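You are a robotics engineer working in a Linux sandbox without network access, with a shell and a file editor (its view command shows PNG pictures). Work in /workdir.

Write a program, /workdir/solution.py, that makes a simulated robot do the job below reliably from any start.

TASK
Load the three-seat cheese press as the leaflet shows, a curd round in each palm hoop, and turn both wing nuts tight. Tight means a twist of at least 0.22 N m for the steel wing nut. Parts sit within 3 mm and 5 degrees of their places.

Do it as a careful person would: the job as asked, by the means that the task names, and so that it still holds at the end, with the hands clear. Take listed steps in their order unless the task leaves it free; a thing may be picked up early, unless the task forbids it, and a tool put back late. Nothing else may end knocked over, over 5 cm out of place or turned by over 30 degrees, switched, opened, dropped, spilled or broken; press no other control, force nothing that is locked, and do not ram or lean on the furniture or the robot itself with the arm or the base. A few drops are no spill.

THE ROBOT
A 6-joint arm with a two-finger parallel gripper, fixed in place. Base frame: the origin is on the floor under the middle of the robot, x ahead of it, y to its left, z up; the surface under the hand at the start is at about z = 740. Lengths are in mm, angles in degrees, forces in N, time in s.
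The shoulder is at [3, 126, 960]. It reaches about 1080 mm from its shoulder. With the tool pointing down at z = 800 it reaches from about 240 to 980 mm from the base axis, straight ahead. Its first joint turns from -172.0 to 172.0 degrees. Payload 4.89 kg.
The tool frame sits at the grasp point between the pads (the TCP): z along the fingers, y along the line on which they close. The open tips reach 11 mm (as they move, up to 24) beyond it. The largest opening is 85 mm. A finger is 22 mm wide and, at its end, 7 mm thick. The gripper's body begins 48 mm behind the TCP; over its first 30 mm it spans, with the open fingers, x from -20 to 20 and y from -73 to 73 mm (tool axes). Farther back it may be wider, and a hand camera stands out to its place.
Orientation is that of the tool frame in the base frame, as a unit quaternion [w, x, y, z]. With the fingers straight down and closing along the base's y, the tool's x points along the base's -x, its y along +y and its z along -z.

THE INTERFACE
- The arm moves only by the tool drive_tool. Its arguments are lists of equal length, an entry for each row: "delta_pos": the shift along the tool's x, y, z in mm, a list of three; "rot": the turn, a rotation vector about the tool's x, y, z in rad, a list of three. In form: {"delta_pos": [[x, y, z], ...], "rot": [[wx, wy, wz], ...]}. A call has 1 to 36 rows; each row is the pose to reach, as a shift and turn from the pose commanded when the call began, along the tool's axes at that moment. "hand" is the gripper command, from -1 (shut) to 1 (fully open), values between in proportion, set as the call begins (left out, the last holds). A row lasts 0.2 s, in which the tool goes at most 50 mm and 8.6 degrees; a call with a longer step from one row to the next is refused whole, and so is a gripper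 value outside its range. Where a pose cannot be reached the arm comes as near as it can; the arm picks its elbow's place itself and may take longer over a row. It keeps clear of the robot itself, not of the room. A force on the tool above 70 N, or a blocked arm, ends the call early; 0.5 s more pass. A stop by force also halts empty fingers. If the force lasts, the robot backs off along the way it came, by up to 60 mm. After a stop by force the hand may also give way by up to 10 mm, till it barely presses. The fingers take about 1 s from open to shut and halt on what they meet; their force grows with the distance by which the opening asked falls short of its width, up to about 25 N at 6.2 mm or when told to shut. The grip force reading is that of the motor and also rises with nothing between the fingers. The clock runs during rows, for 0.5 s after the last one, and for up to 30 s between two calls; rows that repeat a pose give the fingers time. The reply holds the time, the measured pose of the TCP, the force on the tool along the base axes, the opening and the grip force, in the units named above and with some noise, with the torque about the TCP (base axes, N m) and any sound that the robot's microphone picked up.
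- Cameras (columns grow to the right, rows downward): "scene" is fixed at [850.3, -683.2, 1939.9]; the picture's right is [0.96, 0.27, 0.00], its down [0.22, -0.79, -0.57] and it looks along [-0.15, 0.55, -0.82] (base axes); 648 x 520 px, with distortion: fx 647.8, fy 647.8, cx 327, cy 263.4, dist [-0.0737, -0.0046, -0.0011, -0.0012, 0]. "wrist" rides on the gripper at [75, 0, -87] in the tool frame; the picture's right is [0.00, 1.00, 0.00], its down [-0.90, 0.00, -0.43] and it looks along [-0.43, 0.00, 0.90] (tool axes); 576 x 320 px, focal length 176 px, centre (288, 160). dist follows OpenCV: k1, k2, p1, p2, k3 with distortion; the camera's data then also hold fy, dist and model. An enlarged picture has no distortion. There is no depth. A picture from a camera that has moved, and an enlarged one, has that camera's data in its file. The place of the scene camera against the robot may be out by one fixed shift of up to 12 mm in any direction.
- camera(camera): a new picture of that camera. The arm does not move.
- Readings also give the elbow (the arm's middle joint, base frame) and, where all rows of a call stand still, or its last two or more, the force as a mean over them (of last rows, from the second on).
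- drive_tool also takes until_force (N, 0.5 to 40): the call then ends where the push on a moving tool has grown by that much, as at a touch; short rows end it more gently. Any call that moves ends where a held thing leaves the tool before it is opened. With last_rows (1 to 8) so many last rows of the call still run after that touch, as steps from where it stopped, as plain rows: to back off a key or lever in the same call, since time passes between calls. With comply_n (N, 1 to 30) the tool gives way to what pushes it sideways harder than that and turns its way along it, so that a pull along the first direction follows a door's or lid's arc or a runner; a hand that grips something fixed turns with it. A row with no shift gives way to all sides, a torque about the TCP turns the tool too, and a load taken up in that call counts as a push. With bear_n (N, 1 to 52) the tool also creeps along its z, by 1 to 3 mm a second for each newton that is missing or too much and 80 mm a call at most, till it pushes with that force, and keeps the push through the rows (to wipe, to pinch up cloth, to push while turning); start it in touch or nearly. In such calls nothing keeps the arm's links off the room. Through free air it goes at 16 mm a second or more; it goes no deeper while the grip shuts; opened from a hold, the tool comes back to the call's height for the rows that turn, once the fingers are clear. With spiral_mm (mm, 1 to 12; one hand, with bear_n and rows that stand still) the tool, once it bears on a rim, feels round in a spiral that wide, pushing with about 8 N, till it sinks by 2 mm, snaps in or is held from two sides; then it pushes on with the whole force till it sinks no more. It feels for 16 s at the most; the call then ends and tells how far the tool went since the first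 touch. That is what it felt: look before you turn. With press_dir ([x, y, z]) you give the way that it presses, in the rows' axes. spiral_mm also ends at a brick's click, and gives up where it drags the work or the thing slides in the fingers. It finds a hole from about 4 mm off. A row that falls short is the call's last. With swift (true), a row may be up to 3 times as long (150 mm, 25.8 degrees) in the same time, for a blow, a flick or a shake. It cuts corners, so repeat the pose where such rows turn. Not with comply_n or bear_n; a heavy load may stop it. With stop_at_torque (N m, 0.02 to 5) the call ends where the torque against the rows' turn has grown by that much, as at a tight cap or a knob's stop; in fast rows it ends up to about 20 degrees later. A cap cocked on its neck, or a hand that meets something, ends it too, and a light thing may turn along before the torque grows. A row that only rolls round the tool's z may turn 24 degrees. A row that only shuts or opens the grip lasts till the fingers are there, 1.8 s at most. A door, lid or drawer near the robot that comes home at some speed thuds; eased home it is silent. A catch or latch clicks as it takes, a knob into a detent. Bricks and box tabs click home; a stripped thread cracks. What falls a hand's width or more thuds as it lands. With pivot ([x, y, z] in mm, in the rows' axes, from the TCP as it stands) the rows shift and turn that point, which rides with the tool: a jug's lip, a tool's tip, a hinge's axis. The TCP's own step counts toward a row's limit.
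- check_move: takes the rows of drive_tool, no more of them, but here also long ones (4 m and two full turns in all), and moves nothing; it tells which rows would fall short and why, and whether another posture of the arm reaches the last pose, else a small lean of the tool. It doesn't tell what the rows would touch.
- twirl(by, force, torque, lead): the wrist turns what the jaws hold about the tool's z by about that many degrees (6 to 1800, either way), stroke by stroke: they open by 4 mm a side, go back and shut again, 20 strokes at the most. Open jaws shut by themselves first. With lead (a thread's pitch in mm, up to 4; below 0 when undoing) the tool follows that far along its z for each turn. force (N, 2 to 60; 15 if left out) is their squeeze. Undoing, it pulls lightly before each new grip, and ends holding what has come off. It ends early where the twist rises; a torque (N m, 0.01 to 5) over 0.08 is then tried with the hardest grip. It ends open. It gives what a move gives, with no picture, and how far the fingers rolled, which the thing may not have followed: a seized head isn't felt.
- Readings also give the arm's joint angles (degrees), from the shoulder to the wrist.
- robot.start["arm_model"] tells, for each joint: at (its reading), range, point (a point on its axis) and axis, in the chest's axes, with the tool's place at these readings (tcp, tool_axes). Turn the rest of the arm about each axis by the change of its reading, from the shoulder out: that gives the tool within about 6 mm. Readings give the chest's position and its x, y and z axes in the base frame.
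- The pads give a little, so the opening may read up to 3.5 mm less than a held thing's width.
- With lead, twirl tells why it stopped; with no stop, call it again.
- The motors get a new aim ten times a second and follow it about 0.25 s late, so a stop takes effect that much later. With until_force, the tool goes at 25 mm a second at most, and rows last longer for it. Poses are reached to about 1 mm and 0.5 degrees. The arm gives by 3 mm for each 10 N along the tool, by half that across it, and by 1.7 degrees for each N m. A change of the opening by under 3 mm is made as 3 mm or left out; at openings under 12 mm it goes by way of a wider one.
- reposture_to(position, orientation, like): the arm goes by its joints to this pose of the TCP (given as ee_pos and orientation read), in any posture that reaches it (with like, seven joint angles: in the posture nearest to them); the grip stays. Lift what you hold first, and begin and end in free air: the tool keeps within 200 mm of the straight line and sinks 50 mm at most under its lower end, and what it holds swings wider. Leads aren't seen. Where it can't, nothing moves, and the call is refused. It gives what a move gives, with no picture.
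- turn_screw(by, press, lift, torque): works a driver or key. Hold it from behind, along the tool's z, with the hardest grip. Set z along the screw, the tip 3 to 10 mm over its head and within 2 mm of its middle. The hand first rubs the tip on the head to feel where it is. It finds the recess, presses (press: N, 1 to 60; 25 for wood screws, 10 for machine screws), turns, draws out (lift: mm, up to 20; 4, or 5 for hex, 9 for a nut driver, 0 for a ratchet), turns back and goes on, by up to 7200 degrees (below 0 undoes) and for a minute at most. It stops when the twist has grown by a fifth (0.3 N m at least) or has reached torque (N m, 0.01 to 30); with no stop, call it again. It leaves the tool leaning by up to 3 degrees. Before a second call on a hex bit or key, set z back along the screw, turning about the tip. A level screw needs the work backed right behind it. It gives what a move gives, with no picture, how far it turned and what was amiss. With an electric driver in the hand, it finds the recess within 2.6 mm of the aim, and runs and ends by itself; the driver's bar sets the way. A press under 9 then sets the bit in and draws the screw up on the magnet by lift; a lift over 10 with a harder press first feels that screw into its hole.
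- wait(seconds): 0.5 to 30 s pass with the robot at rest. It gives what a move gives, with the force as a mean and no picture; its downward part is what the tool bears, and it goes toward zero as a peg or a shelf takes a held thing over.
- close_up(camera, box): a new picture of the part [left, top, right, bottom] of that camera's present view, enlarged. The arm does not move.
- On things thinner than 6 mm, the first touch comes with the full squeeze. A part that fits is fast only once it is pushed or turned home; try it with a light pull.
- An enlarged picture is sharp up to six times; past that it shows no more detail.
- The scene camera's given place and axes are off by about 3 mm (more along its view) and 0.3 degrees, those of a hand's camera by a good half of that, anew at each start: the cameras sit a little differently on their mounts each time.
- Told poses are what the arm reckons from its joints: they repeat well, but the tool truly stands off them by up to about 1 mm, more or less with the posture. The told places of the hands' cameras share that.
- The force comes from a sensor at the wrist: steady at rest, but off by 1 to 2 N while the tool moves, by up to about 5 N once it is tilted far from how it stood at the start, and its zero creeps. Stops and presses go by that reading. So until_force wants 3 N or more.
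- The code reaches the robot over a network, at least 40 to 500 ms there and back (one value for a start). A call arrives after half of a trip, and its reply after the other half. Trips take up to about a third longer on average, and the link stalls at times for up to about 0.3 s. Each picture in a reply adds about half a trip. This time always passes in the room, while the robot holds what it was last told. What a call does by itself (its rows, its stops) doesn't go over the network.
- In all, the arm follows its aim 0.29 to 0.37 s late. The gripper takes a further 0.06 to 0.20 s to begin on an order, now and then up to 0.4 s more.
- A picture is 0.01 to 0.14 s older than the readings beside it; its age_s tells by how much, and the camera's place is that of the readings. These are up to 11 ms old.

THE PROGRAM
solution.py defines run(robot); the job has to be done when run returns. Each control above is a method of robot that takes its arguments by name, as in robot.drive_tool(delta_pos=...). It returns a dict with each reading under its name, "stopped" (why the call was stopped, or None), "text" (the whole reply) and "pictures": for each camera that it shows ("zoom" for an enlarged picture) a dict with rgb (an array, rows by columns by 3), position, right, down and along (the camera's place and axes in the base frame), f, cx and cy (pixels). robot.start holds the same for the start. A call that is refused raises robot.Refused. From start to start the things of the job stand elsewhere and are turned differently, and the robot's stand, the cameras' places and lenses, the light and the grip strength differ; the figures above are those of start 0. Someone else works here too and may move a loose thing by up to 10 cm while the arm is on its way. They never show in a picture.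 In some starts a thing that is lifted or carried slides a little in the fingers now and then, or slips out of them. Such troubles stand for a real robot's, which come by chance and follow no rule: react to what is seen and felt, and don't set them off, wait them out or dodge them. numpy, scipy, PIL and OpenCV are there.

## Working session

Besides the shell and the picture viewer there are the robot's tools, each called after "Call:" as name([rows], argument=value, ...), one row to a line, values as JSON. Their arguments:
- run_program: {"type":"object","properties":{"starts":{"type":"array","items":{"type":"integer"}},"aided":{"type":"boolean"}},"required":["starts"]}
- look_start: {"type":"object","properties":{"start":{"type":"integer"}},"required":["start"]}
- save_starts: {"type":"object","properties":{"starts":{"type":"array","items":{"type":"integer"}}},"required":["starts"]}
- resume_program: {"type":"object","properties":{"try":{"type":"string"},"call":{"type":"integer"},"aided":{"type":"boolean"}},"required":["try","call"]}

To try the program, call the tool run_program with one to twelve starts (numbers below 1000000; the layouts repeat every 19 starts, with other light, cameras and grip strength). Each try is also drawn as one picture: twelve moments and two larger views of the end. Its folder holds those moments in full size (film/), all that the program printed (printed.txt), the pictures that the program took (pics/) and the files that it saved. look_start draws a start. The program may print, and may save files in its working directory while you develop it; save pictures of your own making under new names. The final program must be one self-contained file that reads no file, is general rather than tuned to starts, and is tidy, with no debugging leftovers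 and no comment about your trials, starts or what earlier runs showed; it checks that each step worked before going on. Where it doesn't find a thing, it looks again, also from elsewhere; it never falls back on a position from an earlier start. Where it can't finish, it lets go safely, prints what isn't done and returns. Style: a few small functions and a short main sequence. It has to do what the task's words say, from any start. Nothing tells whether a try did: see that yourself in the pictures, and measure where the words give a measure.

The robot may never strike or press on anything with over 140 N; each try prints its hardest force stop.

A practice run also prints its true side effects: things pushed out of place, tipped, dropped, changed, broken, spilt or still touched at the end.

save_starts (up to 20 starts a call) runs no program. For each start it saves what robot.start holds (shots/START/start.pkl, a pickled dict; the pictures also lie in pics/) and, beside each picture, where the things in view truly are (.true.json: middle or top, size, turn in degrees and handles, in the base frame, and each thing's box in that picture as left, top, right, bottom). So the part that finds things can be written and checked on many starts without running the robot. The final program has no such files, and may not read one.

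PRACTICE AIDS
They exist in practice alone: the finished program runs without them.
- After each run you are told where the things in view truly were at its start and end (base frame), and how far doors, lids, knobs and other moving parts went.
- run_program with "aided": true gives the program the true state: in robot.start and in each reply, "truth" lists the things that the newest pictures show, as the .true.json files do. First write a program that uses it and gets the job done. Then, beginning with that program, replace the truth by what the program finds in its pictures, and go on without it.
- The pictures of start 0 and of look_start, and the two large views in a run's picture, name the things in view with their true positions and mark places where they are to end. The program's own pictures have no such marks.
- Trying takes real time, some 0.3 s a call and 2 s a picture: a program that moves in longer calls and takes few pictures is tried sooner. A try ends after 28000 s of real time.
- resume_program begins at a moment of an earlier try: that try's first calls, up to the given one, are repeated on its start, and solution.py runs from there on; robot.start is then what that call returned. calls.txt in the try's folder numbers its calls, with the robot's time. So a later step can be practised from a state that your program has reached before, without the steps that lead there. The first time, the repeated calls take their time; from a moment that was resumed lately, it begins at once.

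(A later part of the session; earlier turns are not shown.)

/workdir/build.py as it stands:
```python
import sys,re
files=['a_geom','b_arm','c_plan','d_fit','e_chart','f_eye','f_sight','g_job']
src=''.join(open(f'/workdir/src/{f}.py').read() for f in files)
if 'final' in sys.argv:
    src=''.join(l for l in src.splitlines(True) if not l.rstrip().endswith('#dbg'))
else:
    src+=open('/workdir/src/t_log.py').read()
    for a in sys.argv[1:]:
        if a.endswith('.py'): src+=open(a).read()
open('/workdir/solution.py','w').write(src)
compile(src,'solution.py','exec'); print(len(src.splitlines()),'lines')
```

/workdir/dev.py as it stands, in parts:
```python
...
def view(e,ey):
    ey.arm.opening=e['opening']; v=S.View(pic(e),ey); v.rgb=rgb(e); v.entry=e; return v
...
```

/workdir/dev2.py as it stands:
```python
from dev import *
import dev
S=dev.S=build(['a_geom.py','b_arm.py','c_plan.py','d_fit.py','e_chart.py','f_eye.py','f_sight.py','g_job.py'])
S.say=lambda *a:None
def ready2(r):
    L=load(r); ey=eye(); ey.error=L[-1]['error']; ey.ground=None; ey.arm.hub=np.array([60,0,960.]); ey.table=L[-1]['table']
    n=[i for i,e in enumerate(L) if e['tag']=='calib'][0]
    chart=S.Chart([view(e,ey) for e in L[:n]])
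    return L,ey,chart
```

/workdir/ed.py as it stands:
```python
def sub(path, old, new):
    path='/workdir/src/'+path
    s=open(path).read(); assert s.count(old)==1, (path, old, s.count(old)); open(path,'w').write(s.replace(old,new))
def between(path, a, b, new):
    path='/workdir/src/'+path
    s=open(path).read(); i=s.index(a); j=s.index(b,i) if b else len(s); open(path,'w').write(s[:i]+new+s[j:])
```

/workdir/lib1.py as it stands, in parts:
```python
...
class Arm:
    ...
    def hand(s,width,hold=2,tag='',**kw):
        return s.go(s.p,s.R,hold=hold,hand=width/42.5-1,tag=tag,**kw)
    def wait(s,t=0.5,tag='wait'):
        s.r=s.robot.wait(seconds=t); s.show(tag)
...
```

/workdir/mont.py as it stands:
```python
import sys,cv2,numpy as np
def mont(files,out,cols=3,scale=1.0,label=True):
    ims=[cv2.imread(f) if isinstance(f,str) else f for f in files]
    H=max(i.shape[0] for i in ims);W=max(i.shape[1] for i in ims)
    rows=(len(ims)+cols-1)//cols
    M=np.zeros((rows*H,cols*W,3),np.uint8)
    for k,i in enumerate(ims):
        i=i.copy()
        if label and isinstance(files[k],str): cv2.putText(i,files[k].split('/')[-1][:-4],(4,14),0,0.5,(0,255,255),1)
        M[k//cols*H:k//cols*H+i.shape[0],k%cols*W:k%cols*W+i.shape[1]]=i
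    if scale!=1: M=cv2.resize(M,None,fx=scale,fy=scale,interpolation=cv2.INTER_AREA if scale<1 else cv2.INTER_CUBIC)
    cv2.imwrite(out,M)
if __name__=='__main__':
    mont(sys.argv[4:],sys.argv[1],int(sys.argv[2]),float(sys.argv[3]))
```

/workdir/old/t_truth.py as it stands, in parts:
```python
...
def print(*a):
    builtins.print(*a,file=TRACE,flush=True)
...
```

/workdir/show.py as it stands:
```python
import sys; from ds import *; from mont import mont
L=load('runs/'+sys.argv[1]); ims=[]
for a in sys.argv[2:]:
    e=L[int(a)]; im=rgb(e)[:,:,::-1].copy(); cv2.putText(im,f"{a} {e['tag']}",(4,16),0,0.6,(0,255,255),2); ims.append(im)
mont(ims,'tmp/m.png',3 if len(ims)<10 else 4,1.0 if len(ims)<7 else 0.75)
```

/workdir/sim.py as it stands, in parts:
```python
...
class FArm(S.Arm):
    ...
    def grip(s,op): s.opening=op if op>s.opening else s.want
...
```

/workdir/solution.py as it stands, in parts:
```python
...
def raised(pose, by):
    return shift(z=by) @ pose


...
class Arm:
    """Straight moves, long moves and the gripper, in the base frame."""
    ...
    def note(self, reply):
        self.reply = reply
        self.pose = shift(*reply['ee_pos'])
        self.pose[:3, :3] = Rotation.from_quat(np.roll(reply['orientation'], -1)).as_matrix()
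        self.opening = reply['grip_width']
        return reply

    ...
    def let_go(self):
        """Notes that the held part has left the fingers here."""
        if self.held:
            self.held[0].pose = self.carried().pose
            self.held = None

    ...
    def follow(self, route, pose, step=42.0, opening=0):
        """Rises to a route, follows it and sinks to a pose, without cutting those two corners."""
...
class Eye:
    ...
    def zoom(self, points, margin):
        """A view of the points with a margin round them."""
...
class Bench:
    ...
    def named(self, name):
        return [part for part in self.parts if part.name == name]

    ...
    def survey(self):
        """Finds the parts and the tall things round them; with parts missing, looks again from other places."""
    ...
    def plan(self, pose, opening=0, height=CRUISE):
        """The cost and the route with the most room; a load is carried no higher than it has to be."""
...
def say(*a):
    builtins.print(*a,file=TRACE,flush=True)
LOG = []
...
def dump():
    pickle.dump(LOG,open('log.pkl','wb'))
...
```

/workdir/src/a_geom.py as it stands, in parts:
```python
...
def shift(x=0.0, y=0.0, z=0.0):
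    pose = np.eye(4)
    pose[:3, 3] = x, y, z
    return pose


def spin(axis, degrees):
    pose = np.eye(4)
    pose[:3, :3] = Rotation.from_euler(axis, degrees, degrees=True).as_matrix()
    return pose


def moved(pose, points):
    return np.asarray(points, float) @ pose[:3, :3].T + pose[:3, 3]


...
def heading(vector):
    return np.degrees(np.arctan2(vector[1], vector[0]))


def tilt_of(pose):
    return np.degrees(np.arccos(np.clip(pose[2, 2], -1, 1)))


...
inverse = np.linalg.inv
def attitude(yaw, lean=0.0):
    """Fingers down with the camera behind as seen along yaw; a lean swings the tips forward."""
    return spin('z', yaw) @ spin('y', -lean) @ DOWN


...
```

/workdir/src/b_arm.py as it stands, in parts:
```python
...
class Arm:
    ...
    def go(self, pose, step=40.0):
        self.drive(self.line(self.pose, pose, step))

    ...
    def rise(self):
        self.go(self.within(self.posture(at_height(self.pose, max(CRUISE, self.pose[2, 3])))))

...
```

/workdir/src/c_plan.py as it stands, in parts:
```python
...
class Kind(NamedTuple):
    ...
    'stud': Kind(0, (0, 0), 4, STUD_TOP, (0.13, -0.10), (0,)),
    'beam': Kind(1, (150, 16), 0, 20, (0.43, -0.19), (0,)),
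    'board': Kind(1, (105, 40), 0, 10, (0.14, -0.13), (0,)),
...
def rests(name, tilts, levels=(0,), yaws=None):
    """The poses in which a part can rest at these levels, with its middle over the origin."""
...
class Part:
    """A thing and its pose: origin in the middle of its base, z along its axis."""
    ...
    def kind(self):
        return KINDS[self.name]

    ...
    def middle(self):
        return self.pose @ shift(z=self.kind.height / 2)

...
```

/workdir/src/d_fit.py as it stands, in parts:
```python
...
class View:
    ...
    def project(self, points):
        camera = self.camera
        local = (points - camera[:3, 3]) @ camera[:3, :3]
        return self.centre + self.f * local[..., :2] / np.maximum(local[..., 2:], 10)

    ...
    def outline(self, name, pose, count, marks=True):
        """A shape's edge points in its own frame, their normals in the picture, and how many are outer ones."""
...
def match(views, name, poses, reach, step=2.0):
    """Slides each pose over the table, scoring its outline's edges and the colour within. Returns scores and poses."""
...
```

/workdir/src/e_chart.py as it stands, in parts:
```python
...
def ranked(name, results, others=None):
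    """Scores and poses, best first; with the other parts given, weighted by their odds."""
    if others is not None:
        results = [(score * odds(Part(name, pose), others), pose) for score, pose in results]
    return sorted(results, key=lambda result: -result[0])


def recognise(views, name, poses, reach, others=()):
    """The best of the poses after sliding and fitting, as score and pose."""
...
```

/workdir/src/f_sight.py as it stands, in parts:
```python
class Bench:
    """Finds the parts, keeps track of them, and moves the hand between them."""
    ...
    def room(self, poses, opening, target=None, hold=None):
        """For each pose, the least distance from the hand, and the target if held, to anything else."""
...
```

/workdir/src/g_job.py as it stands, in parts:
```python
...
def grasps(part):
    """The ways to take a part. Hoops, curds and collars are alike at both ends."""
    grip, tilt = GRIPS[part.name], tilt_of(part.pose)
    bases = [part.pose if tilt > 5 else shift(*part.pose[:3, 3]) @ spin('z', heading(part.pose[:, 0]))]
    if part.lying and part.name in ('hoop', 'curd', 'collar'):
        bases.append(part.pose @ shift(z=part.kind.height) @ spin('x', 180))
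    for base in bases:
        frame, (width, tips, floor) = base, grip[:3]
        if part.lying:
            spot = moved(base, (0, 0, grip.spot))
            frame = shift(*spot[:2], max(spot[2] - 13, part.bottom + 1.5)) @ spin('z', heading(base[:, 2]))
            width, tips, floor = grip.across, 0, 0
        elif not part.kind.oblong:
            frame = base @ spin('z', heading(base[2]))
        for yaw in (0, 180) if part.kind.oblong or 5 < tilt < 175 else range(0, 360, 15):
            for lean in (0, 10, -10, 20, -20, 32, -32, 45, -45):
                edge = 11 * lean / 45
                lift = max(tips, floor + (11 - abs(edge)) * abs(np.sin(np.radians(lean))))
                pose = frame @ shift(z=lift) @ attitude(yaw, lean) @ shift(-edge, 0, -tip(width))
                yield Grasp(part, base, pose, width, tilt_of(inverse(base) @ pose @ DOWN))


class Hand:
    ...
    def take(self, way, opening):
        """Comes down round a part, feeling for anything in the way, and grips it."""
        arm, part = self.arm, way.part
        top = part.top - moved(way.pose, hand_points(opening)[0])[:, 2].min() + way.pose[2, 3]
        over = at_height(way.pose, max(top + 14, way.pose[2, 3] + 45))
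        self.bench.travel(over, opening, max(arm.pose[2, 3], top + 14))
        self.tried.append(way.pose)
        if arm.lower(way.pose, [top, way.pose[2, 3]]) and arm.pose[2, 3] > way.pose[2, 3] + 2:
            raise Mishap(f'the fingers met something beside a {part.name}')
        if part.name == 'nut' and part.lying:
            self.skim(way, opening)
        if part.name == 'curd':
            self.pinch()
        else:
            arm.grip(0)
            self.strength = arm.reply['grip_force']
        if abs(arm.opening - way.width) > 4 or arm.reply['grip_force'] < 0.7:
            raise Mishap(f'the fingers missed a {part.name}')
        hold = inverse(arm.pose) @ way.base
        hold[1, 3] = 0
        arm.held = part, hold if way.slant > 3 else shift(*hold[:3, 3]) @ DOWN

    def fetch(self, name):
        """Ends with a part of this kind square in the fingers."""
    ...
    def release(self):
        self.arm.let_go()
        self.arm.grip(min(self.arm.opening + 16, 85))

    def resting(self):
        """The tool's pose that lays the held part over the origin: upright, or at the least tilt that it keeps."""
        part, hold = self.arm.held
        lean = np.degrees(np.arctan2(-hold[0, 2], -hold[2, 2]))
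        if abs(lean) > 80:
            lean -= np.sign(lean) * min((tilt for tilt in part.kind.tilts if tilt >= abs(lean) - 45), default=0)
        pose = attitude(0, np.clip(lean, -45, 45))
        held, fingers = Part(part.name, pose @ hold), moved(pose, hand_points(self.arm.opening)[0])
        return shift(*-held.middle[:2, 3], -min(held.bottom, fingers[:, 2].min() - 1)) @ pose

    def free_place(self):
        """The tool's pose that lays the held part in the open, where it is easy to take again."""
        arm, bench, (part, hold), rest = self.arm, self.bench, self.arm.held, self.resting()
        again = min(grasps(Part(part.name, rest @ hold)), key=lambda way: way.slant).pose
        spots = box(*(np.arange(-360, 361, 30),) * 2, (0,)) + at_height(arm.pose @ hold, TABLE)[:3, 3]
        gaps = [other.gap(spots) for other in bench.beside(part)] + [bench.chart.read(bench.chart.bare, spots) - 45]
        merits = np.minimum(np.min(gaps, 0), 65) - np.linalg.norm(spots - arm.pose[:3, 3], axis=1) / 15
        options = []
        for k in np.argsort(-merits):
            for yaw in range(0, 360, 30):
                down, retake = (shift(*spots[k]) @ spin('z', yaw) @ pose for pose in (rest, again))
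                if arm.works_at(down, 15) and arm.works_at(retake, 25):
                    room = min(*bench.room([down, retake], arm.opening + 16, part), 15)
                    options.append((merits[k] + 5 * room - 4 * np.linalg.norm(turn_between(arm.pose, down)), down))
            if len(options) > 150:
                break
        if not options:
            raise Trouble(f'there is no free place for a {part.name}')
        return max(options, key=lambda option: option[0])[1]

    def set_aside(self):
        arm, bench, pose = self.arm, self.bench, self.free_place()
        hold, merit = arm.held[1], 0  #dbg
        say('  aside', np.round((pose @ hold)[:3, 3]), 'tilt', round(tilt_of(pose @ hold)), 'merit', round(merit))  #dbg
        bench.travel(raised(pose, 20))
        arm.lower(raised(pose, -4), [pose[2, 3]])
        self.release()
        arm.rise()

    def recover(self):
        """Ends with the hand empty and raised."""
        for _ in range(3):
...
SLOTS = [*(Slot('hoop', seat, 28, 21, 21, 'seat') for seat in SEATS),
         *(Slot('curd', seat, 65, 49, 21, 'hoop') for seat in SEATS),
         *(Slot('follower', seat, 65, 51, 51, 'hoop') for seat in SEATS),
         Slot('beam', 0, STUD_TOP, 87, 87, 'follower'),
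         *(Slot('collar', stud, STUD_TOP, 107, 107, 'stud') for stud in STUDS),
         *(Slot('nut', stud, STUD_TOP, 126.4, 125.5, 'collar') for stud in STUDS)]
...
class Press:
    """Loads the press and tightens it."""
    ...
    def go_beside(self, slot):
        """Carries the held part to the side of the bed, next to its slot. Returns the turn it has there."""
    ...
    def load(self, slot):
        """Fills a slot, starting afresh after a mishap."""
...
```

View /workdir/tmp/m.png

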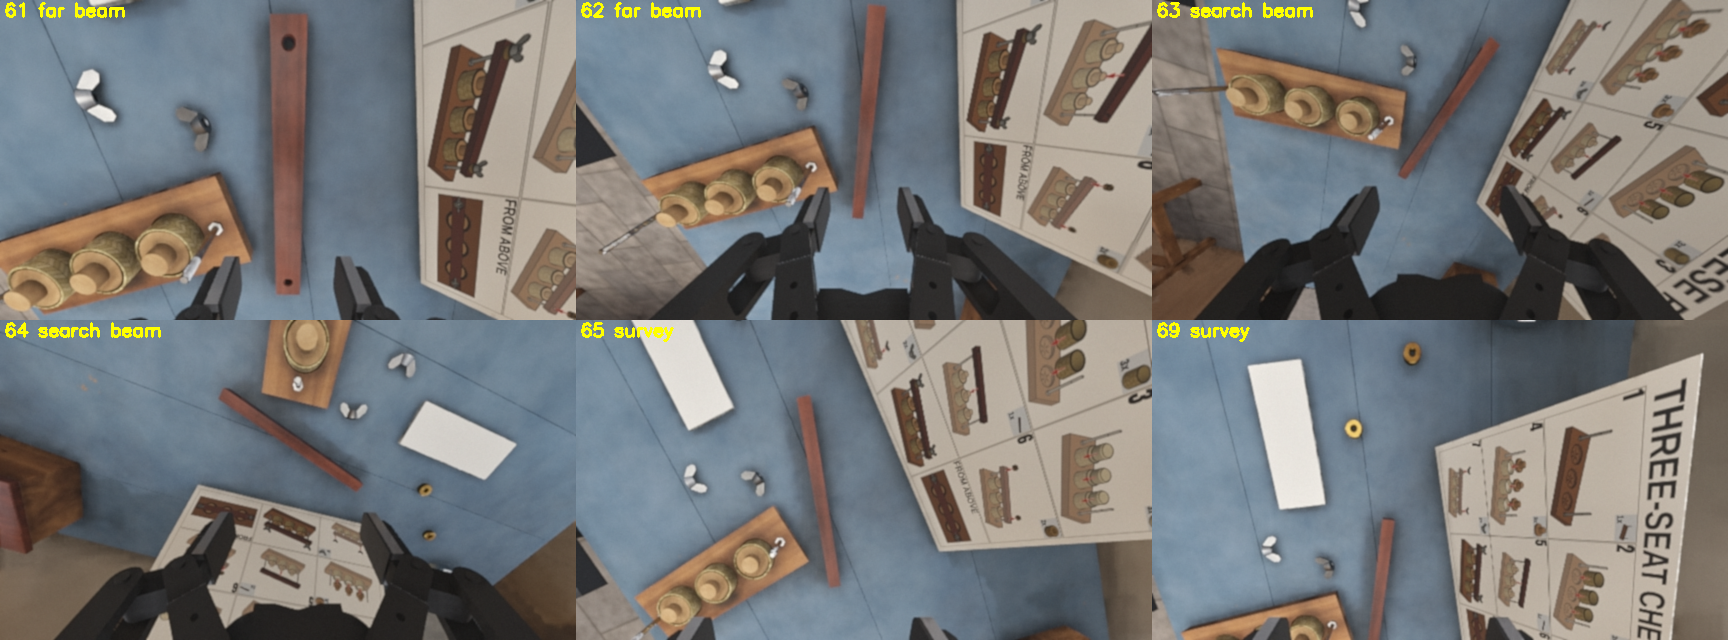

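```bash
cd /workdir && python - <<'E'
from ed import *
sub('c_plan.py',"'beam': Kind(1, (150, 16), 0, 20, (0.43, -0.19), (0,)),","'beam': Kind(1, (150, 16), 0, 20, (0.43, -0.19), (0, 90)),")
sub('g_job.py',"""            width, tips, floor = grip.across, 0, 0
""","""            if part.kind.slab:
                frame = shift(*spot[:2], spot[2] + 6) @ spin('z', heading(base[:, 0]))
            width, tips, floor = grip.across, 0, 0
""")
sub('g_job.py',"""        hold[1, 3] = 0
""","""        hold[1, 3] -= Part(part.name, hold).middle[1, 3]
""")
sub('g_job.py',"""        pose = attitude(0, np.clip(lean, -45, 45))
""","""        pose = attitude(0, np.clip(lean, -45, 45))
        if abs(hold[1, 2]) > 0.7:    # the beam on its edge is leant past its balance, so that it settles flat
            pose = spin('x', 46 * np.sign(hold[1, 2])) @ inverse(hold)
""")
sub('g_job.py',"""                    room = min(*bench.room([down, retake], arm.opening + 16, part), 15)
""","""                    room = min(*bench.room([down, retake], arm.opening + 16, part),
                               *bench.room([down], arm.opening, part, hold), 15)
""")
sub('g_job.py',"""        self.release()
        arm.rise()

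    def recover""","""        self.release()
        arm.go(arm.pose @ shift(z=-20))
        arm.rise()

    def recover""")
E
python build.py; cat > t35.py <<'E'
from sim import *
np.set_printoptions(suppress=True,precision=2,linewidth=170)
for t in (90,-90):
  p=S.Part('beam',S.shift(594,-236)@S.rests('beam',(t,),yaws=[-103])[0])
  for w in list(S.grasps(p))[::9]:
    hold=S.inverse(w.pose)@w.base; print(w.pose[:3,3],w.slant,hold[1,2],(S.spin('x',46*np.sign(hold[1,2]))@S.inverse(hold))[2,2])
S.say=builtins.print
L,ey,chart=ready2('runs/034_start100')
bench=S.Bench.__new__(S.Bench); 
bed=S.Part('bed',S.shift(376,-289,740)@S.spin('z',-172))
for i,mid in ((61,(592,-237)),(62,(592,-236)),(63,(592,-236)),(64,(592,-236))):
    v=view(L[i],ey)
    for tilt in (0,90):
        poses=[S.shift(*mid)@q for q in S.rests('beam',(tilt,),(0,),-99+np.arange(-6,7,2))]
        sc,pose=S.recognise([v],'beam',poses,24,[bed]); print(i,tilt,round(sc,2),S.Part('beam',pose).middle[:3,3],round(S.tilt_of(pose),1),round(S.heading(pose[:,0]),1))
E
python t35.py
```

```text
1543 lines
[ 594.   -236.    786.92] 89.99999999999999 -0.9999999999999999 0.7193398003386511
[ 594.   -236.    786.92] 89.99999999999999 0.9999999999999999 -0.7193398003386513
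[ 594.   -236.    786.92] 89.99999999999999 0.9999999999999999 0.7193398003386511
[ 594.   -236.    786.92] 89.99999999999999 -0.9999999999999999 -0.7193398003386513
61 0 0.76 [ 592.17 -237.08  750.  ] 0.0 -98.6
61 90 0.38 [ 599.78 -226.22  756.  ] 90.0 -98.6
62 0 0.4 [ 604.97 -209.33  750.  ] 0.0 -103.4
62 90 0.7 [ 593.56 -233.22  756.  ] 90.0 -103.4
63 0 0.34 [ 602.19 -234.9   750.  ] 0.0 -102.5
63 90 0.72 [ 593.64 -236.43  756.  ] 90.0 -103.5
64 0 0.32 [ 601.71 -234.68  750.  ] 0.0 -103.4
64 90 0.71 [ 594.14 -235.31  756.  ] 90.0 -103.8
```

```bash
cd /workdir && python - <<'E'
from ed import *
sub('g_job.py',"spin('x', 46 * np.sign(hold[1, 2]))","spin('x', -46 * np.sign(hold[2, 1]))")
E
python build.py; cat build.py; cat > stage_beam.py <<'E'

def run(robot):
    np.set_printoptions(suppress=True)
    bench = Bench(Arm(robot)); press = Press(bench); arm, hand = bench.arm, press.hand
    rng = np.random.default_rng(int(robot.start['ee_pos'][0]*10))
    try:
        bench.survey()
        for slot in SLOTS[:9]:
            if slot.name != 'curd' or True: press.load(slot)
        for k, how in enumerate(('edge', 0.0, 0.3, 1.0, 0.6)):
            for _ in range(6):
                try:
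                    hand.fetch('beam')
                    if how == 'edge':
                        arm.go(raised(arm.pose, 70)); arm.go(arm.pose @ spin('x', 50)); arm.go(raised(arm.pose, -25))
                    else:
                        keep_travel = bench.travel; got = []
                        bench.travel = lambda pose: got.append(pose)
                        press.go_beside(SLOTS[9]); bench.travel = keep_travel
                        _, route = bench.plan(got[0]); route = route[:int(how * (len(route) - 1)) + 1]
                        arm.follow(route, route[-1], 34)
                    arm.let_go(); arm.grip(70); arm.note(robot.wait(seconds=1)); arm.rise()
                    bench.eye.zoom(bench.named('beam')[0].points, 150)
                    t = [t for t in LOG[-1]['truth'] if 'beam' in t['name']]
                    print('dropped', how, 'pic', len(LOG) - 1, [(x['centre'], x['yaw'], x['tilt']) for x in t]); say('  DROPPED', how, [(x['centre'], x['yaw'], x['tilt']) for x in t])
                    break
                except Mishap as mishap:
                    print('mishap', mishap); say('  MISHAP', mishap); hand.recover()
        press.load(SLOTS[9])
        print('beam loaded')
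    except (Trouble, Mishap) as trouble:
        print('Stopped', trouble)
    finally:
        dump()
E
cat stage_beam.py >> solution.py
```

```text
1543 lines
import sys,re
files=['a_geom','b_arm','c_plan','d_fit','e_chart','f_eye','f_sight','g_job']
src=''.join(open(f'/workdir/src/{f}.py').read() for f in files)
if 'final' in sys.argv:
    src=''.join(l for l in src.splitlines(True) if not l.rstrip().endswith('#dbg'))
else:
    src+=open('/workdir/src/t_log.py').read()
    for a in sys.argv[1:]:
        if a.endswith('.py'): src+=open(a).read()
open('/workdir/solution.py','w').write(src)
compile(src,'solution.py','exec'); print(len(src.splitlines()),'lines')
```

Call:
run_program(starts=[100,101,102,105], aided=true)

```text
start 100: the program ran to its end; ended at 667 s after 300 calls; force stops 0; side effects: none; picture: runs/035_start100/film.png
truly, at the start (base frame, mm): three-seat press bed middle [376.0, -288.0, 805.0], turned -172.0 degrees; plaited palm hoop middle [587.0, -595.0, 762.0], turned 3.0 degrees; fresh curd round middle [603.0, 207.0, 755.0], turned -162.0 degrees; beech follower middle [459.0, -413.0, 758.0], turned -17.0 degrees; plaited palm hoop middle [609.0, -472.0, 762.0], turned -149.0 degrees; fresh curd round middle [320.0, -164.0, 755.0], turned -77.0 degrees; beech follower middle [773.0, -542.0, 758.0], turned 179.0 degrees; plaited palm hoop middle [489.0, -670.0, 762.0], turned 75.0 degrees; fresh curd round middle [377.0, 103.0, 755.0], turned 139.0 degrees; beech follower middle [381.0, -582.0, 758.0], turned 135.0 degrees; dark press beam middle [593.0, -237.0, 750.0], turned -99.0 degrees; brass collar middle [589.0, 55.0, 746.0], turned 83.0 degrees; brass collar middle [690.0, 145.0, 746.0], turned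 -158.0 degrees; steel wing nut middle [414.0, -122.0, 747.0], turned 91.0 degrees; steel wing nut middle [505.0, -164.0, 747.0], turned -74.0 degrees; aluminium milk churn middle [860.0, 260.0, 893.0], turned -70.0 degrees
truly, at the end (base frame, mm): 
Trying again: a part has slipped
dropped edge pic 62 [([564.0, -232.0, 750.0], -96.0, 0)]
dropped 0.0 pic 64 [([663.0, -239.0, 756.0], -104.0, 90)]
dropped 0.3 pic 70 [([459.0, -133.0, 750.0], -145.0, 180)]
dropped 1.0 pic 75 [([359.0, -190.0, 754.0], -173.0, 179)]
dropped 0.6 pic 77 []
Trying again: the fingers met something beside a beam
Trying again: the fingers met something beside a beam
Trying again: the fingers met something beside a beam
Trying again: the fingers met something beside a beam
Trying again: the fingers met something beside a beam
Stopped a beam is not to be found

start 101: the program ran to its end; ended at 596 s after 252 calls; force stops 0; side effects: none; picture: runs/035_start101/film.png
truly, at the start (base frame, mm): three-seat press bed middle [393.0, -240.0, 805.0], turned -149.0 degrees; plaited palm hoop middle [712.0, -429.0, 762.0], turned 139.0 degrees; fresh curd round middle [312.0, 95.0, 755.0], turned -28.0 degrees; beech follower middle [587.0, -520.0, 758.0], turned -153.0 degrees; plaited palm hoop middle [407.0, -464.0, 762.0], turned -135.0 degrees; fresh curd round middle [643.0, 31.0, 765.0], turned 39.0 degrees; beech follower middle [485.0, -563.0, 758.0], turned -1.0 degrees; plaited palm hoop middle [580.0, -603.0, 762.0], turned 5.0 degrees; fresh curd round middle [682.0, -204.0, 755.0], turned -93.0 degrees; beech follower middle [565.0, -411.0, 758.0], turned -85.0 degrees; dark press beam middle [610.0, -189.0, 750.0], turned -92.0 degrees; brass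 collar middle [399.0, 96.0, 746.0], turned 143.0 degrees; brass collar middle [542.0, -58.0, 746.0], turned -105.0 degrees; steel wing nut middle [541.0, 319.0, 747.0], turned -153.0 degrees; steel wing nut middle [431.0, -47.0, 747.0], turned -117.0 degrees
truly, at the end (base frame, mm): three-seat press bed middle [392.0, -240.0, 805.0], turned -149.0 degrees; plaited palm hoop middle [392.0, -241.0, 783.0], turned -143.0 degrees; beech follower middle [461.0, -199.0, 809.0], turned -62.0 degrees; plaited palm hoop middle [324.0, -282.0, 783.0], turned -44.0 degrees; beech follower middle [392.0, -241.0, 809.0], turned -75.0 degrees; plaited palm hoop middle [460.0, -199.0, 783.0], turned 96.0 degrees; beech follower middle [323.0, -282.0, 809.0], turned 171.0 degrees; dark press beam middle [392.0, -241.0, 837.0], turned -149.0 degrees; brass collar middle [399.0, 96.0, 746.0], turned 143.0 degrees; brass collar middle [542.0, -58.0, 746.0], turned -105.0 degrees; steel wing nut middle [541.0, 319.0, 747.0], turned -153.0 degrees; steel wing nut middle [430.0, -48.0, 747.0], turned -117.0 degrees; white draining board middle [583.0, 98.0, 745.0], turned -60.0 degrees
dropped edge pic 58 [([596.0, -191.0, 750.0], -99.0, 0)]
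dropped 0.0 pic 60 [([688.0, -206.0, 750.0], -99.0, 0)]
mishap a part has slipped
dropped 0.3 pic 69 [([621.0, -253.0, 750.0], -110.0, 0)]
dropped 1.0 pic 71 [([446.0, -328.0, 750.0], -149.0, 0)]
dropped 0.6 pic 73 [([446.0, -328.0, 750.0], -149.0, 0)]
beam loaded

start 102: the program ran to its end; ended at 521 s after 248 calls; force stops 0; side effects: none; picture: runs/035_start102/film.png
truly, at the start (base frame, mm): three-seat press bed middle [514.0, -328.0, 805.0], turned -89.0 degrees; plaited palm hoop middle [325.0, -369.0, 762.0], turned 128.0 degrees; fresh curd round middle [493.0, -30.0, 765.0], turned -149.0 degrees; beech follower middle [361.0, -699.0, 758.0], turned 66.0 degrees; plaited palm hoop middle [636.0, -592.0, 762.0], turned 151.0 degrees; fresh curd round middle [691.0, -95.0, 755.0], turned -6.0 degrees; beech follower middle [565.0, -832.0, 758.0], turned -178.0 degrees; plaited palm hoop middle [532.0, -604.0, 762.0], turned 146.0 degrees; fresh curd round middle [293.0, -42.0, 755.0], turned -94.0 degrees; beech follower middle [583.0, -746.0, 758.0], turned -137.0 degrees; dark press beam middle [660.0, -363.0, 750.0], turned -82.0 degrees; brass collar middle [407.0, -340.0, 746.0], turned 80.0 degrees; brass collar middle [360.0, -94.0, 746.0], turned 161.0 degrees; steel wing nut middle [357.0, -28.0, 747.0], turned -82.0 degrees; steel wing nut middle [608.0, -16.0, 747.0], turned 135.0 degrees
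truly, at the end (base frame, mm): three-seat press bed middle [514.0, -328.0, 805.0], turned -89.0 degrees; plaited palm hoop middle [516.0, -408.0, 783.0], turned 106.0 degrees; beech follower middle [517.0, -408.0, 809.0], turned 52.0 degrees; plaited palm hoop middle [512.0, -249.0, 783.0], turned 123.0 degrees; beech follower middle [512.0, -248.0, 809.0], turned 152.0 degrees; plaited palm hoop middle [514.0, -328.0, 783.0], turned 119.0 degrees; beech follower middle [514.0, -329.0, 809.0], turned -166.0 degrees; dark press beam middle [514.0, -328.0, 837.0], turned -89.0 degrees; brass collar middle [407.0, -340.0, 746.0], turned 80.0 degrees; brass collar middle [360.0, -94.0, 746.0], turned 161.0 degrees; steel wing nut middle [357.0, -28.0, 747.0], turned -82.0 degrees; steel wing nut middle [608.0, -16.0, 747.0], turned 135.0 degrees; white draining board middle [493.0, -45.0, 745.0], turned -101.0 degrees; press leaflet middle [863.0, -368.0, 873.0], turned -94.0 degrees
dropped edge pic 59 [([652.0, -361.0, 750.0], -78.0, 0)]
dropped 0.0 pic 61 [([654.0, -360.0, 750.0], -79.0, 0)]
dropped 0.3 pic 63 [([645.0, -352.0, 750.0], -81.0, 0)]
dropped 1.0 pic 65 [([615.0, -327.0, 750.0], -89.0, 0)]
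dropped 0.6 pic 67 [([615.0, -326.0, 750.0], -87.0, 0)]
beam loaded

start 105: the program ran to its end; ended at 604 s after 267 calls; force stops 0; side effects: none; picture: runs/035_start105/film.png
truly, at the start (base frame, mm): three-seat press bed middle [456.0, 153.0, 805.0], turned -130.0 degrees; plaited palm hoop middle [957.0, 122.0, 762.0], turned -115.0 degrees; fresh curd round middle [259.0, 282.0, 755.0], turned 78.0 degrees; beech follower middle [687.0, -69.0, 758.0], turned -76.0 degrees; plaited palm hoop middle [859.0, -220.0, 762.0], turned -28.0 degrees; fresh curd round middle [401.0, 284.0, 762.0], turned -67.0 degrees; beech follower middle [615.0, 56.0, 758.0], turned -118.0 degrees; plaited palm hoop middle [1016.0, 4.0, 762.0], turned -67.0 degrees; fresh curd round middle [227.0, 458.0, 755.0], turned 136.0 degrees; beech follower middle [882.0, -69.0, 758.0], turned 129.0 degrees; dark press beam middle [730.0, 174.0, 750.0], turned -50.0 degrees; brass collar middle [702.0, 296.0, 746.0], turned -62.0 degrees; brass collar middle [526.0, 381.0, 746.0], turned 11.0 degrees; steel wing nut middle [428.0, 533.0, 747.0], turned 21.0 degrees; steel wing nut middle [486.0, 433.0, 747.0], turned 125.0 degrees; white draining board middle [378.0, 378.0, 745.0], turned -45.0 degrees
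truly, at the end (base frame, mm): three-seat press bed middle [456.0, 154.0, 805.0], turned -130.0 degrees; plaited palm hoop middle [455.0, 153.0, 783.0], turned -69.0 degrees; beech follower middle [455.0, 153.0, 809.0], turned -12.0 degrees; plaited palm hoop middle [405.0, 92.0, 783.0], turned 65.0 degrees; beech follower middle [404.0, 92.0, 809.0], turned -68.0 degrees; plaited palm hoop middle [506.0, 215.0, 783.0], turned -17.0 degrees; beech follower middle [507.0, 214.0, 809.0], turned -167.0 degrees; dark press beam middle [457.0, 153.0, 837.0], turned -130.0 degrees; brass collar middle [702.0, 296.0, 746.0], turned -62.0 degrees; brass collar middle [526.0, 381.0, 746.0], turned 11.0 degrees; steel wing nut middle [428.0, 533.0, 747.0], turned 21.0 degrees; steel wing nut middle [486.0, 433.0, 747.0], turned 125.0 degrees; white draining board middle [378.0, 378.0, 745.0], turned -45.0 degrees; press leaflet middle [751.0, 479.0, 873.0], turned -43.0 degrees
Trying again: a part has slipped
Trying again: the fingers missed a hoop
dropped edge pic 67 [([720.0, 164.0, 750.0], -55.0, 0)]
dropped 0.0 pic 69 [([717.0, 162.0, 750.0], -52.0, 0)]
dropped 0.3 pic 71 [([660.0, 135.0, 750.0], -77.0, 0)]
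dropped 1.0 pic 73 [([534.0, 89.0, 750.0], -130.0, 0)]
dropped 0.6 pic 75 [([532.0, 89.0, 750.0], -135.0, 0)]
beam loaded
```

```bash
cd /workdir && n=$(grep -n "DROPPED 0.0" runs/035_start100/trace.txt | head -1 | cut -d: -f1); sed -n "$n,\$p" runs/035_start100/trace.txt | cut -c1-200 | sed 's/ T=\[[^]]*\]//' | grep -v "travel cost 0" | head -96; python show.py 035_start100 64 65 66 67 75 76 77 78 79 80 81 84
```

```text
  DROPPED 0.0 [([663.0, -239.0, 756.0], -104.0, 90)]
  grasp beam [ 565. -232.  923.] merit 9.5 room 32 slant 0 roll -58 opening 48
    t=453.9 p=[492.4, -198.6, 945.1] e=[0.3, -0.0, 0.1] F=[0.4, -1.1, -1.1] w=48.4 gf=0.1 q6=55.3 {'hand': 0.12941176470588234}  
    pic 65 far beam
  look beam 0.07 [ 574.6 -215.5  740. ] tilt 0 moved 19.1 ERR [-88.4  23.5  -6. ] ttilt 90 dyaw 14
  search beam [ 565. -232.  895.]
    t=457.1 p=[564.6, -231.6, 1010.2] e=[-0.2, 0.4, 0.2] F=[0.5, 0.0, -1.0] w=85.2 gf=0.0 q6=31.0 {'hand': 1.0}  
    pic 66 search beam
    t=462.1 p=[564.7, -231.9, 1010.5] e=[-0.1, 0.1, 0.5] F=[0.3, -0.6, -0.6] w=85.2 gf=0.1 q6=-58.9 {'hand': 1.0}  
    pic 67 search beam
  found beam 0.63 [ 652.5 -236.   756. ] 90
  grasp beam [ 660. -248.  787.] merit -14.0 room 26 slant 90 roll -47 opening 36
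    t=469.7 p=[661.9, -239.1, 944.6] e=[-0.3, -0.6, -0.4] F=[-0.5, 0.1, -0.6] w=36.8 gf=0.1 q6=70.4 {'hand': -0.15294117647058825}  
    pic 68 far beam
  look beam 0.72 [ 653.5 -233.4  756. ] tilt 90 moved 2.8 ERR [0.2 3.2 0. ] ttilt 90 dyaw 0
  grasp beam [ 663. -236.  787.] merit -13.4 room 39 slant 90 roll -70 opening 36
    t=472.6 p=[663.3, -236.1, 831.9] e=[0.1, -0.3, -0.0] F=[0.1, -0.3, -0.4] w=36.4 gf=0.0 q6=70.8 {'hand': -0.15294117647058825}  
    t=477.1 p=[662.7, -235.7, 786.7] e=[-0.5, 0.1, -0.2] F=[-0.6, 0.4, -0.2] w=36.4 gf=0.1 q6=70.1 {'until_force': 4.0}  
    t=478.8 p=[663.5, -235.9, 786.7] e=[0.0, 0.0, 0.0] F=[-0.5, -0.2, -0.4] w=20.0 gf=25.1 q6=70.1   
  aside [ 618. -230.  751.] tilt 46 merit 0
    t=483.2 p=[605.1, -222.9, 801.0] e=[-0.2, -0.1, 0.8] F=[0.0, -0.6, -2.5] w=20.0 gf=24.5 q6=84.0   
    t=486.2 p=[605.8, -222.0, 780.2] e=[0.5, 0.8, 4.0] F=[1.1, -0.4, -0.6] w=20.0 gf=25.0 q6=84.7 {'until_force': 4.0} stopped in row 11: the force on the tool changed by as mu
    t=487.9 p=[605.8, -222.0, 780.3] e=[0.0, 0.0, 0.0] F=[0.8, 0.1, -2.0] w=36.4 gf=0.2 q6=84.7 36.0  
    t=489.0 p=[593.4, -215.4, 794.2] e=[-0.3, -0.5, -0.4] F=[1.6, -1.0, -2.4] w=36.4 gf=0.0 q6=84.4   
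    t=490.7 p=[593.1, -214.4, 945.2] e=[-0.3, 1.0, 0.2] F=[0.8, -0.7, -2.4] w=36.4 gf=0.1 q6=84.5   
  grasp beam [ 625. -233.  789.] merit -0.3 room 59 slant 45 roll -85 opening 36
    t=494.1 p=[624.4, -233.5, 945.1] e=[-0.2, -0.6, 0.1] F=[0.2, -0.4, -0.9] w=36.4 gf=0.0 q6=85.1 {'hand': -0.15294117647058825}  
    pic 69 far beam
  look beam 0.75 [ 611.7 -229.   740. ] tilt 0 moved 6.7 
  grasp beam [ 612. -229.  768.] merit 9.2 room 47 slant 0 roll -84 opening 48
    t=497.5 p=[612.2, -228.8, 813.5] e=[0.5, 0.2, 0.4] F=[0.6, -0.4, -0.3] w=48.4 gf=0.1 q6=84.3 {'hand': 0.12941176470588234}  
    t=502.2 p=[611.8, -228.5, 768.0] e=[0.1, 0.5, -0.1] F=[-0.2, -0.3, -0.5] w=48.4 gf=0.1 q6=84.3 {'until_force': 4.0}  
    t=503.9 p=[611.8, -228.5, 768.1] e=[0.0, 0.0, 0.0] F=[0.4, -0.6, -0.2] w=32.0 gf=24.8 q6=84.3   
    t=507.9 p=[531.1, -232.5, 922.5] e=[-0.2, -0.8, -0.9] F=[0.8, -0.7, -2.3] w=32.0 gf=25.0 q6=94.1   
    t=509.9 p=[531.2, -232.5, 922.5] e=[0.0, 0.0, 0.0] F=[0.6, -1.2, -1.1] w=70.4 gf=0.1 q6=94.1 70  
    t=512.7 p=[531.3, -232.2, 944.8] e=[0.1, 0.3, -0.2] F=[-0.3, -0.1, -1.7] w=70.4 gf=0.1 q6=94.1   
    pic 70 far beam
  DROPPED 0.3 [([459.0, -133.0, 750.0], -145.0, 180)]
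  grasp beam [ 531. -233.  922.] merit 9.2 room 31 slant 0 roll -94 opening 48
    t=515.6 p=[458.7, -197.4, 945.1] e=[-0.3, -0.1, 0.1] F=[1.2, -0.4, -1.3] w=48.4 gf=0.0 q6=91.1 {'hand': 0.12941176470588234}  
    pic 71 far beam
  look beam 0.03 [ 506.  -217.9  768. ] tilt 0 moved 28.8 ERR [ 47.  -84.9  28. ] ttilt 180 dyaw 12
  search beam [ 531. -233.  894.]
    t=520.2 p=[531.0, -233.1, 1009.8] e=[0.3, -0.3, -0.2] F=[-0.9, 0.4, -1.1] w=85.2 gf=0.1 q6=30.3 {'hand': 1.0}  
    pic 72 search beam
    t=525.2 p=[530.7, -232.9, 1010.1] e=[-0.0, -0.1, 0.1] F=[-0.7, -1.0, -0.7] w=85.2 gf=0.1 q6=-60.0 {'hand': 1.0}  
    pic 73 search beam
  found beam 0.81 [ 458.  -132.8  740. ] 0
  grasp beam [ 458. -133.  768.] merit 4.9 room 6 slant 0 roll 72 opening 40
    t=528.9 p=[457.4, -132.1, 945.0] e=[-0.6, 0.7, 0.0] F=[0.2, 0.0, -0.9] w=40.4 gf=0.1 q6=-72.3 {'hand': -0.05882352941176472}  
    pic 74 far beam
  look beam 0.76 [ 459.  -132.5  740. ] tilt 0 moved 1.1 ERR [0.  0.5 0. ] ttilt 180 dyaw 0
  grasp beam [ 459. -133.  768.] merit 4.3 room 5 slant 0 roll 72 opening 40
    t=531.9 p=[459.0, -133.2, 813.7] e=[-0.0, -0.7, 0.6] F=[0.3, -0.6, -0.2] w=40.4 gf=0.0 q6=-72.1 {'hand': -0.05882352941176472}  
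    t=536.6 p=[459.4, -132.6, 767.7] e=[0.4, -0.1, -0.4] F=[0.5, -0.3, -0.6] w=40.4 gf=0.0 q6=-72.1 {'until_force': 4.0}  
    t=538.4 p=[459.4, -132.6, 767.7] e=[0.0, 0.0, 0.0] F=[0.7, -0.4, -0.3] w=32.0 gf=24.7 q6=-72.0   
    t=541.9 p=[362.5, -188.9, 825.7] e=[0.9, -0.0, -0.1] F=[0.6, -0.3, -1.5] w=32.0 gf=25.1 q6=-62.4   
    t=543.8 p=[362.5, -188.9, 825.7] e=[0.0, 0.0, 0.0] F=[0.5, -0.6, -0.3] w=70.4 gf=0.0 q6=-62.4 70  
    t=546.9 p=[361.4, -189.7, 945.1] e=[-1.1, -0.8, 0.1] F=[0.0, -0.5, -1.3] w=70.4 gf=0.1 q6=-62.6   
    pic 75 far beam
  DROPPED 1.0 [([359.0, -190.0, 754.0], -173.0, 179)]
  grasp beam [ 362. -189.  826.] merit 9.5 room 34 slant 0 roll 62 opening 48
    t=549.6 p=[362.7, -189.3, 945.3] e=[0.5, -0.2, 0.3] F=[0.2, -1.1, -1.2] w=48.4 gf=0.0 q6=-62.5 {'hand': 0.12941176470588234}  
    pic 76 far beam
  look beam 0.64 [ 361.7 -190.1  746.4] tilt 2 moved 1.1 ERR [ 3.  -0.2  2.4] ttilt 179 dyaw 0
  grasp beam [ 362. -190.  774.] merit 7.0 room 8 slant 0 roll 61 opening 48
    t=552.5 p=[362.0, -189.2, 819.3] e=[0.3, 0.9, -0.2] F=[0.5, -0.7, -0.7] w=48.4 gf=0.0 q6=-61.8 {'hand': 0.12941176470588234}  
    t=557.2 p=[361.2, -190.7, 774.6] e=[-0.5, -0.6, 0.1] F=[-0.8, -0.6, -0.3] w=48.4 gf=0.1 q6=-61.2 {'until_force': 4.0}  
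    t=558.9 p=[361.1, -190.7, 774.6] e=[0.0, 0.0, 0.0] F=[-0.3, -0.4, -0.1] w=32.0 gf=24.9 q6=-61.2   
    t=561.6 p=[361.4, -190.7, 826.7] e=[0.3, -0.0, 0.1] F=[-0.6, -0.2, -2.8] w=32.0 gf=24.2 q6=-61.2   
    t=563.5 p=[361.5, -190.7, 826.7] e=[0.0, 0.0, 0.0] F=[-0.1, 0.0, -1.4] w=70.4 gf=0.1 q6=-61.2 70  
    t=566.7 p=[361.9, -191.6, 944.7] e=[0.4, -0.9, -0.3] F=[0.3, -0.9, -0.8] w=70.4 gf=0.0 q6=-61.2   
    pic 77 far beam
  DROPPED 0.6 []
  grasp beam [ 362. -191.  827.] merit 9.5 room 32 slant 0 roll 61 opening 48
    t=569.4 p=[362.3, -190.6, 944.7] e=[0.2, 0.1, -0.3] F=[0.3, -1.1, -1.3] w=48.4 gf=0.1 q6=-61.2 {'hand': 0.12941176470588234}  
    pic 78 far beam
  look beam 0.66 [ 337.7 -209.2  740. ] tilt 0 moved 30.6 
  grasp beam [ 338. -209.  768.] merit -0.7 room 0 slant 0 roll 68 opening 48
    t=571.9 p=[337.7, -208.9, 945.4] e=[0.0, 0.3, 0.4] F=[1.0, -0.7, -0.8] w=48.4 gf=0.1 q6=-68.3 {'hand': 0.12941176470588234}  
    pic 79 far beam
  look beam 0.44 [ 363.2 -204.9  740. ] tilt 0 moved 25.9 
  grasp beam [ 363. -205.  768.] merit -0.6 room 0 slant 0 roll 64 opening 48
    t=574.3 p=[362.6, -204.3, 944.7] e=[-0.6, 0.6, -0.3] F=[-0.9, -0.7, -0.9] w=48.4 gf=0.2 q6=-63.9 {'hand': 0.12941176470588234}  
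    pic 80 far beam
  look beam 0.44 [ 363.4 -205.   740. ] tilt 0 moved 0.2 
  grasp beam [ 363. -205.  768.] merit -0.5 room 0 slant 0 roll 64 opening 48
    t=577.4 p=[363.6, -204.5, 813.3] e=[0.2, 0.5, 0.2] F=[0.3, -1.0, -0.2] w=48.4 gf=0.0 q6=-64.6 {'hand': 0.12941176470588234}  
    t=579.8 p=[363.4, -205.8, 788.8] e=[-0.0, -0.8, 20.7] F=[0.0, 0.8, 2.0] w=48.4 gf=0.2 q6=-64.4 {'until_force': 4.0} stopped in row 8: the force on the tool changed by as much
  MISHAP the fingers met something beside a beam
    t=581.4 p=[363.4, -205.8, 788.8] e=[0.0, 0.0, 0.0] F=[0.4, -0.4, -0.5] w=64.4 gf=0.1 q6=-64.4 64.4  
    t=583.1 p=[363.7, -206.0, 944.9] e=[0.3, -0.2, -0.1] F=[0.3, -0.5, -2.0] w=64.4 gf=0.2 q6=-64.4   
  grasp beam [ 363. -205.  768.] merit -1.8 room 0 slant 0 roll -116 opening 48
    t=591.4 p=[363.4, -205.2, 945.2] e=[-0.0, -0.2, 0.2] F=[0.1, -0.4, -1.2] w=48.4 gf=0.0 q6=116.0 {'hand': 0.12941176470588234}  
    pic 81 far beam
  look beam 0.67 [ 388.1 -201.8  740. ] tilt 0 moved 24.9 
```

View /workdir/tmp/m.png

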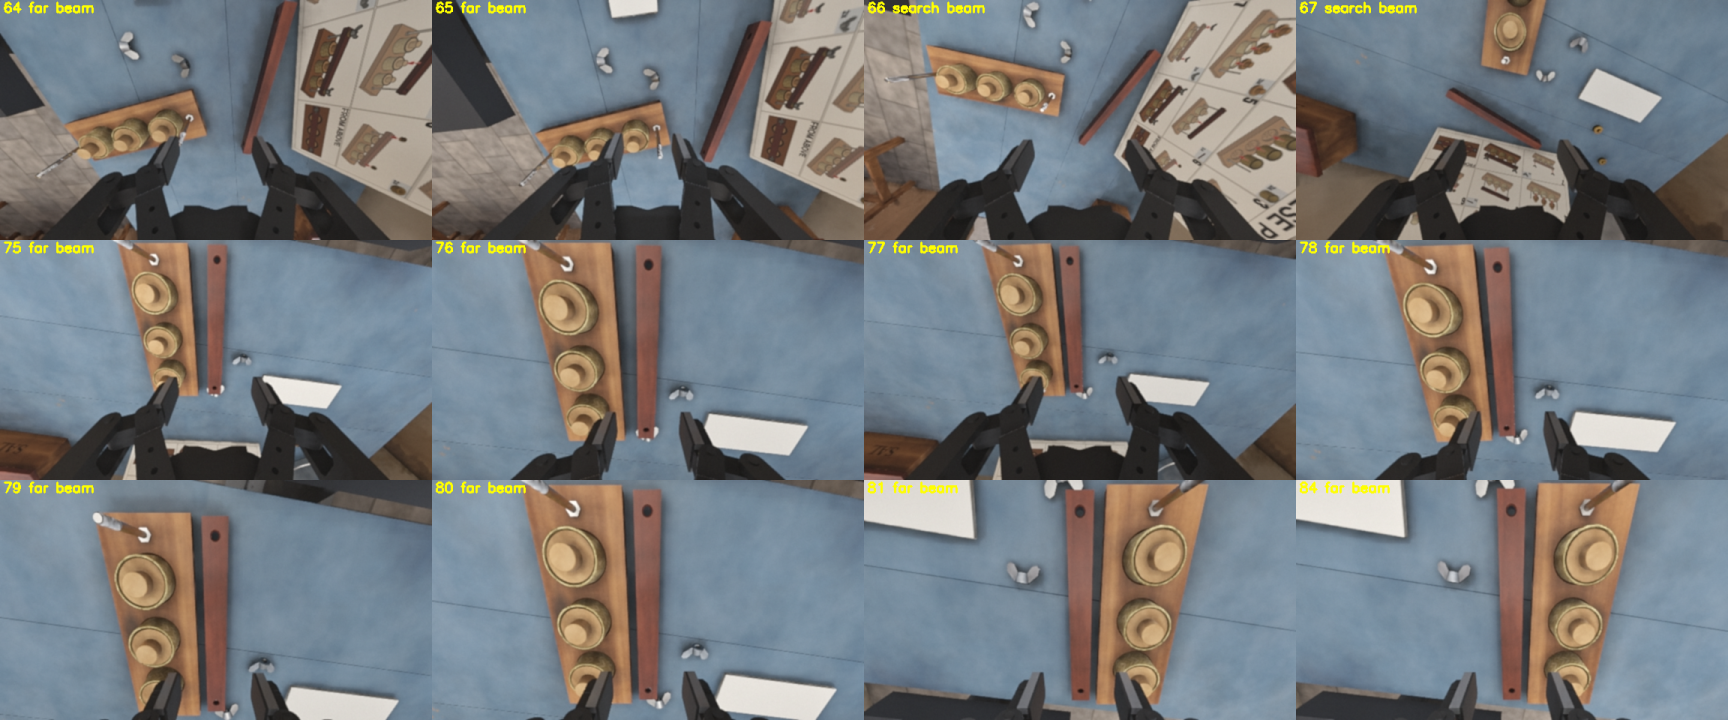

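```bash
cd /workdir && cat > t36.py <<'E'
from sim import *
from mont import mont
np.set_printoptions(suppress=True,precision=2,linewidth=170)
L,ey,chart=ready2('runs/035_start100')
bed=S.Part('bed',S.shift(376,-289,740)@S.spin('z',-172))
ims=[]
for i,mid,yaw in ((78,(362,-191),-173),(79,(337.7,-209.2),-173),(80,(363.2,-204.9),-173),(81,(363.4,-205),-173)):
    v=view(L[i],ey); print([ (t['centre'],t['yaw']) for t in L[i]['truth'] if 'beam' in t['name']])
    poses=[S.shift(*mid)@q for q in S.rests('beam',(0,),(0,),yaw+np.arange(-6,7,2))]
    for sc,p in S.ranked('beam',S.match([v],'beam',poses,24))[:3]: print('   coarse',round(sc,2),p[:3,3],round(S.heading(p[:,0]),1))
    sc,pose=S.recognise([v],'beam',poses,24,[bed]); print(i,round(sc,2),S.Part('beam',pose).middle[:3,3],round(S.tilt_of(pose),1),round(S.heading(pose[:,0]),1))
    print('   along',np.array([S.match([v],'beam',[pose@S.shift(a)],0,1.2)[0][0] for a in range(-30,31,3)]))
    im=rgb(L[i])[:,:,::-1].copy(); pts,n,_=v.outline('beam',pose,200)
    for q in v.project(S.moved(pose,pts)): cv2.circle(im,(int(q[0]),int(q[1])),1,(0,255,0),-1)
    ims.append(im)
mont(ims,'tmp/m.png',2,1.3)
E
python t36.py
```

```text
[]
   coarse 0.77 [ 362. -205.  740.] -171.0
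   coarse 0.52 [ 338. -209.  740.] -173.0
   coarse 0.43 [ 362. -209.  740.] -169.0
78 0.75 [ 363.14 -204.87  750.  ] 0.0 -171.2
   along [0.56 0.56 0.57 0.56 0.57 0.58 0.59 0.59 0.6  0.67 0.75 0.67 0.64 0.63 0.64 0.66 0.64 0.59 0.64 0.68 0.65]
[]
   coarse 0.75 [ 361.7 -205.2  740. ] -171.0
   coarse 0.47 [ 347.7 -207.2  740. ] -173.0
   coarse 0.4 [ 361.7 -209.2  740. ] -169.0
79 0.74 [ 363.29 -205.1   750.  ] 0.0 -171.1
   along [0.61 0.61 0.6  0.59 0.6  0.62 0.61 0.61 0.6  0.65 0.74 0.69 0.65 0.64 0.62 0.63 0.6  0.54 0.59 0.6  0.59]
[]
   coarse 0.75 [ 363.2 -204.9  740. ] -171.0
   coarse 0.48 [ 339.2 -208.9  740. ] -173.0
   coarse 0.41 [ 363.2 -208.9  740. ] -169.0
80 0.73 [ 363.48 -205.11  750.  ] 0.0 -171.1
   along [0.56 0.57 0.56 0.55 0.59 0.6  0.6  0.63 0.62 0.65 0.73 0.68 0.64 0.68 0.66 0.66 0.66 0.62 0.65 0.66 0.69]
[]
   coarse 0.75 [ 363.4 -205.   740. ] -171.0
   coarse 0.45 [ 387.4 -201.   740. ] -173.0
   coarse 0.41 [ 363.4 -203.   740. ] -169.0
81 0.74 [ 362.67 -205.32  750.  ] 0.0 -171.1
   along [0.68 0.68 0.66 0.65 0.66 0.65 0.66 0.66 0.62 0.67 0.74 0.69 0.64 0.63 0.61 0.62 0.6  0.57 0.57 0.57 0.56]
```

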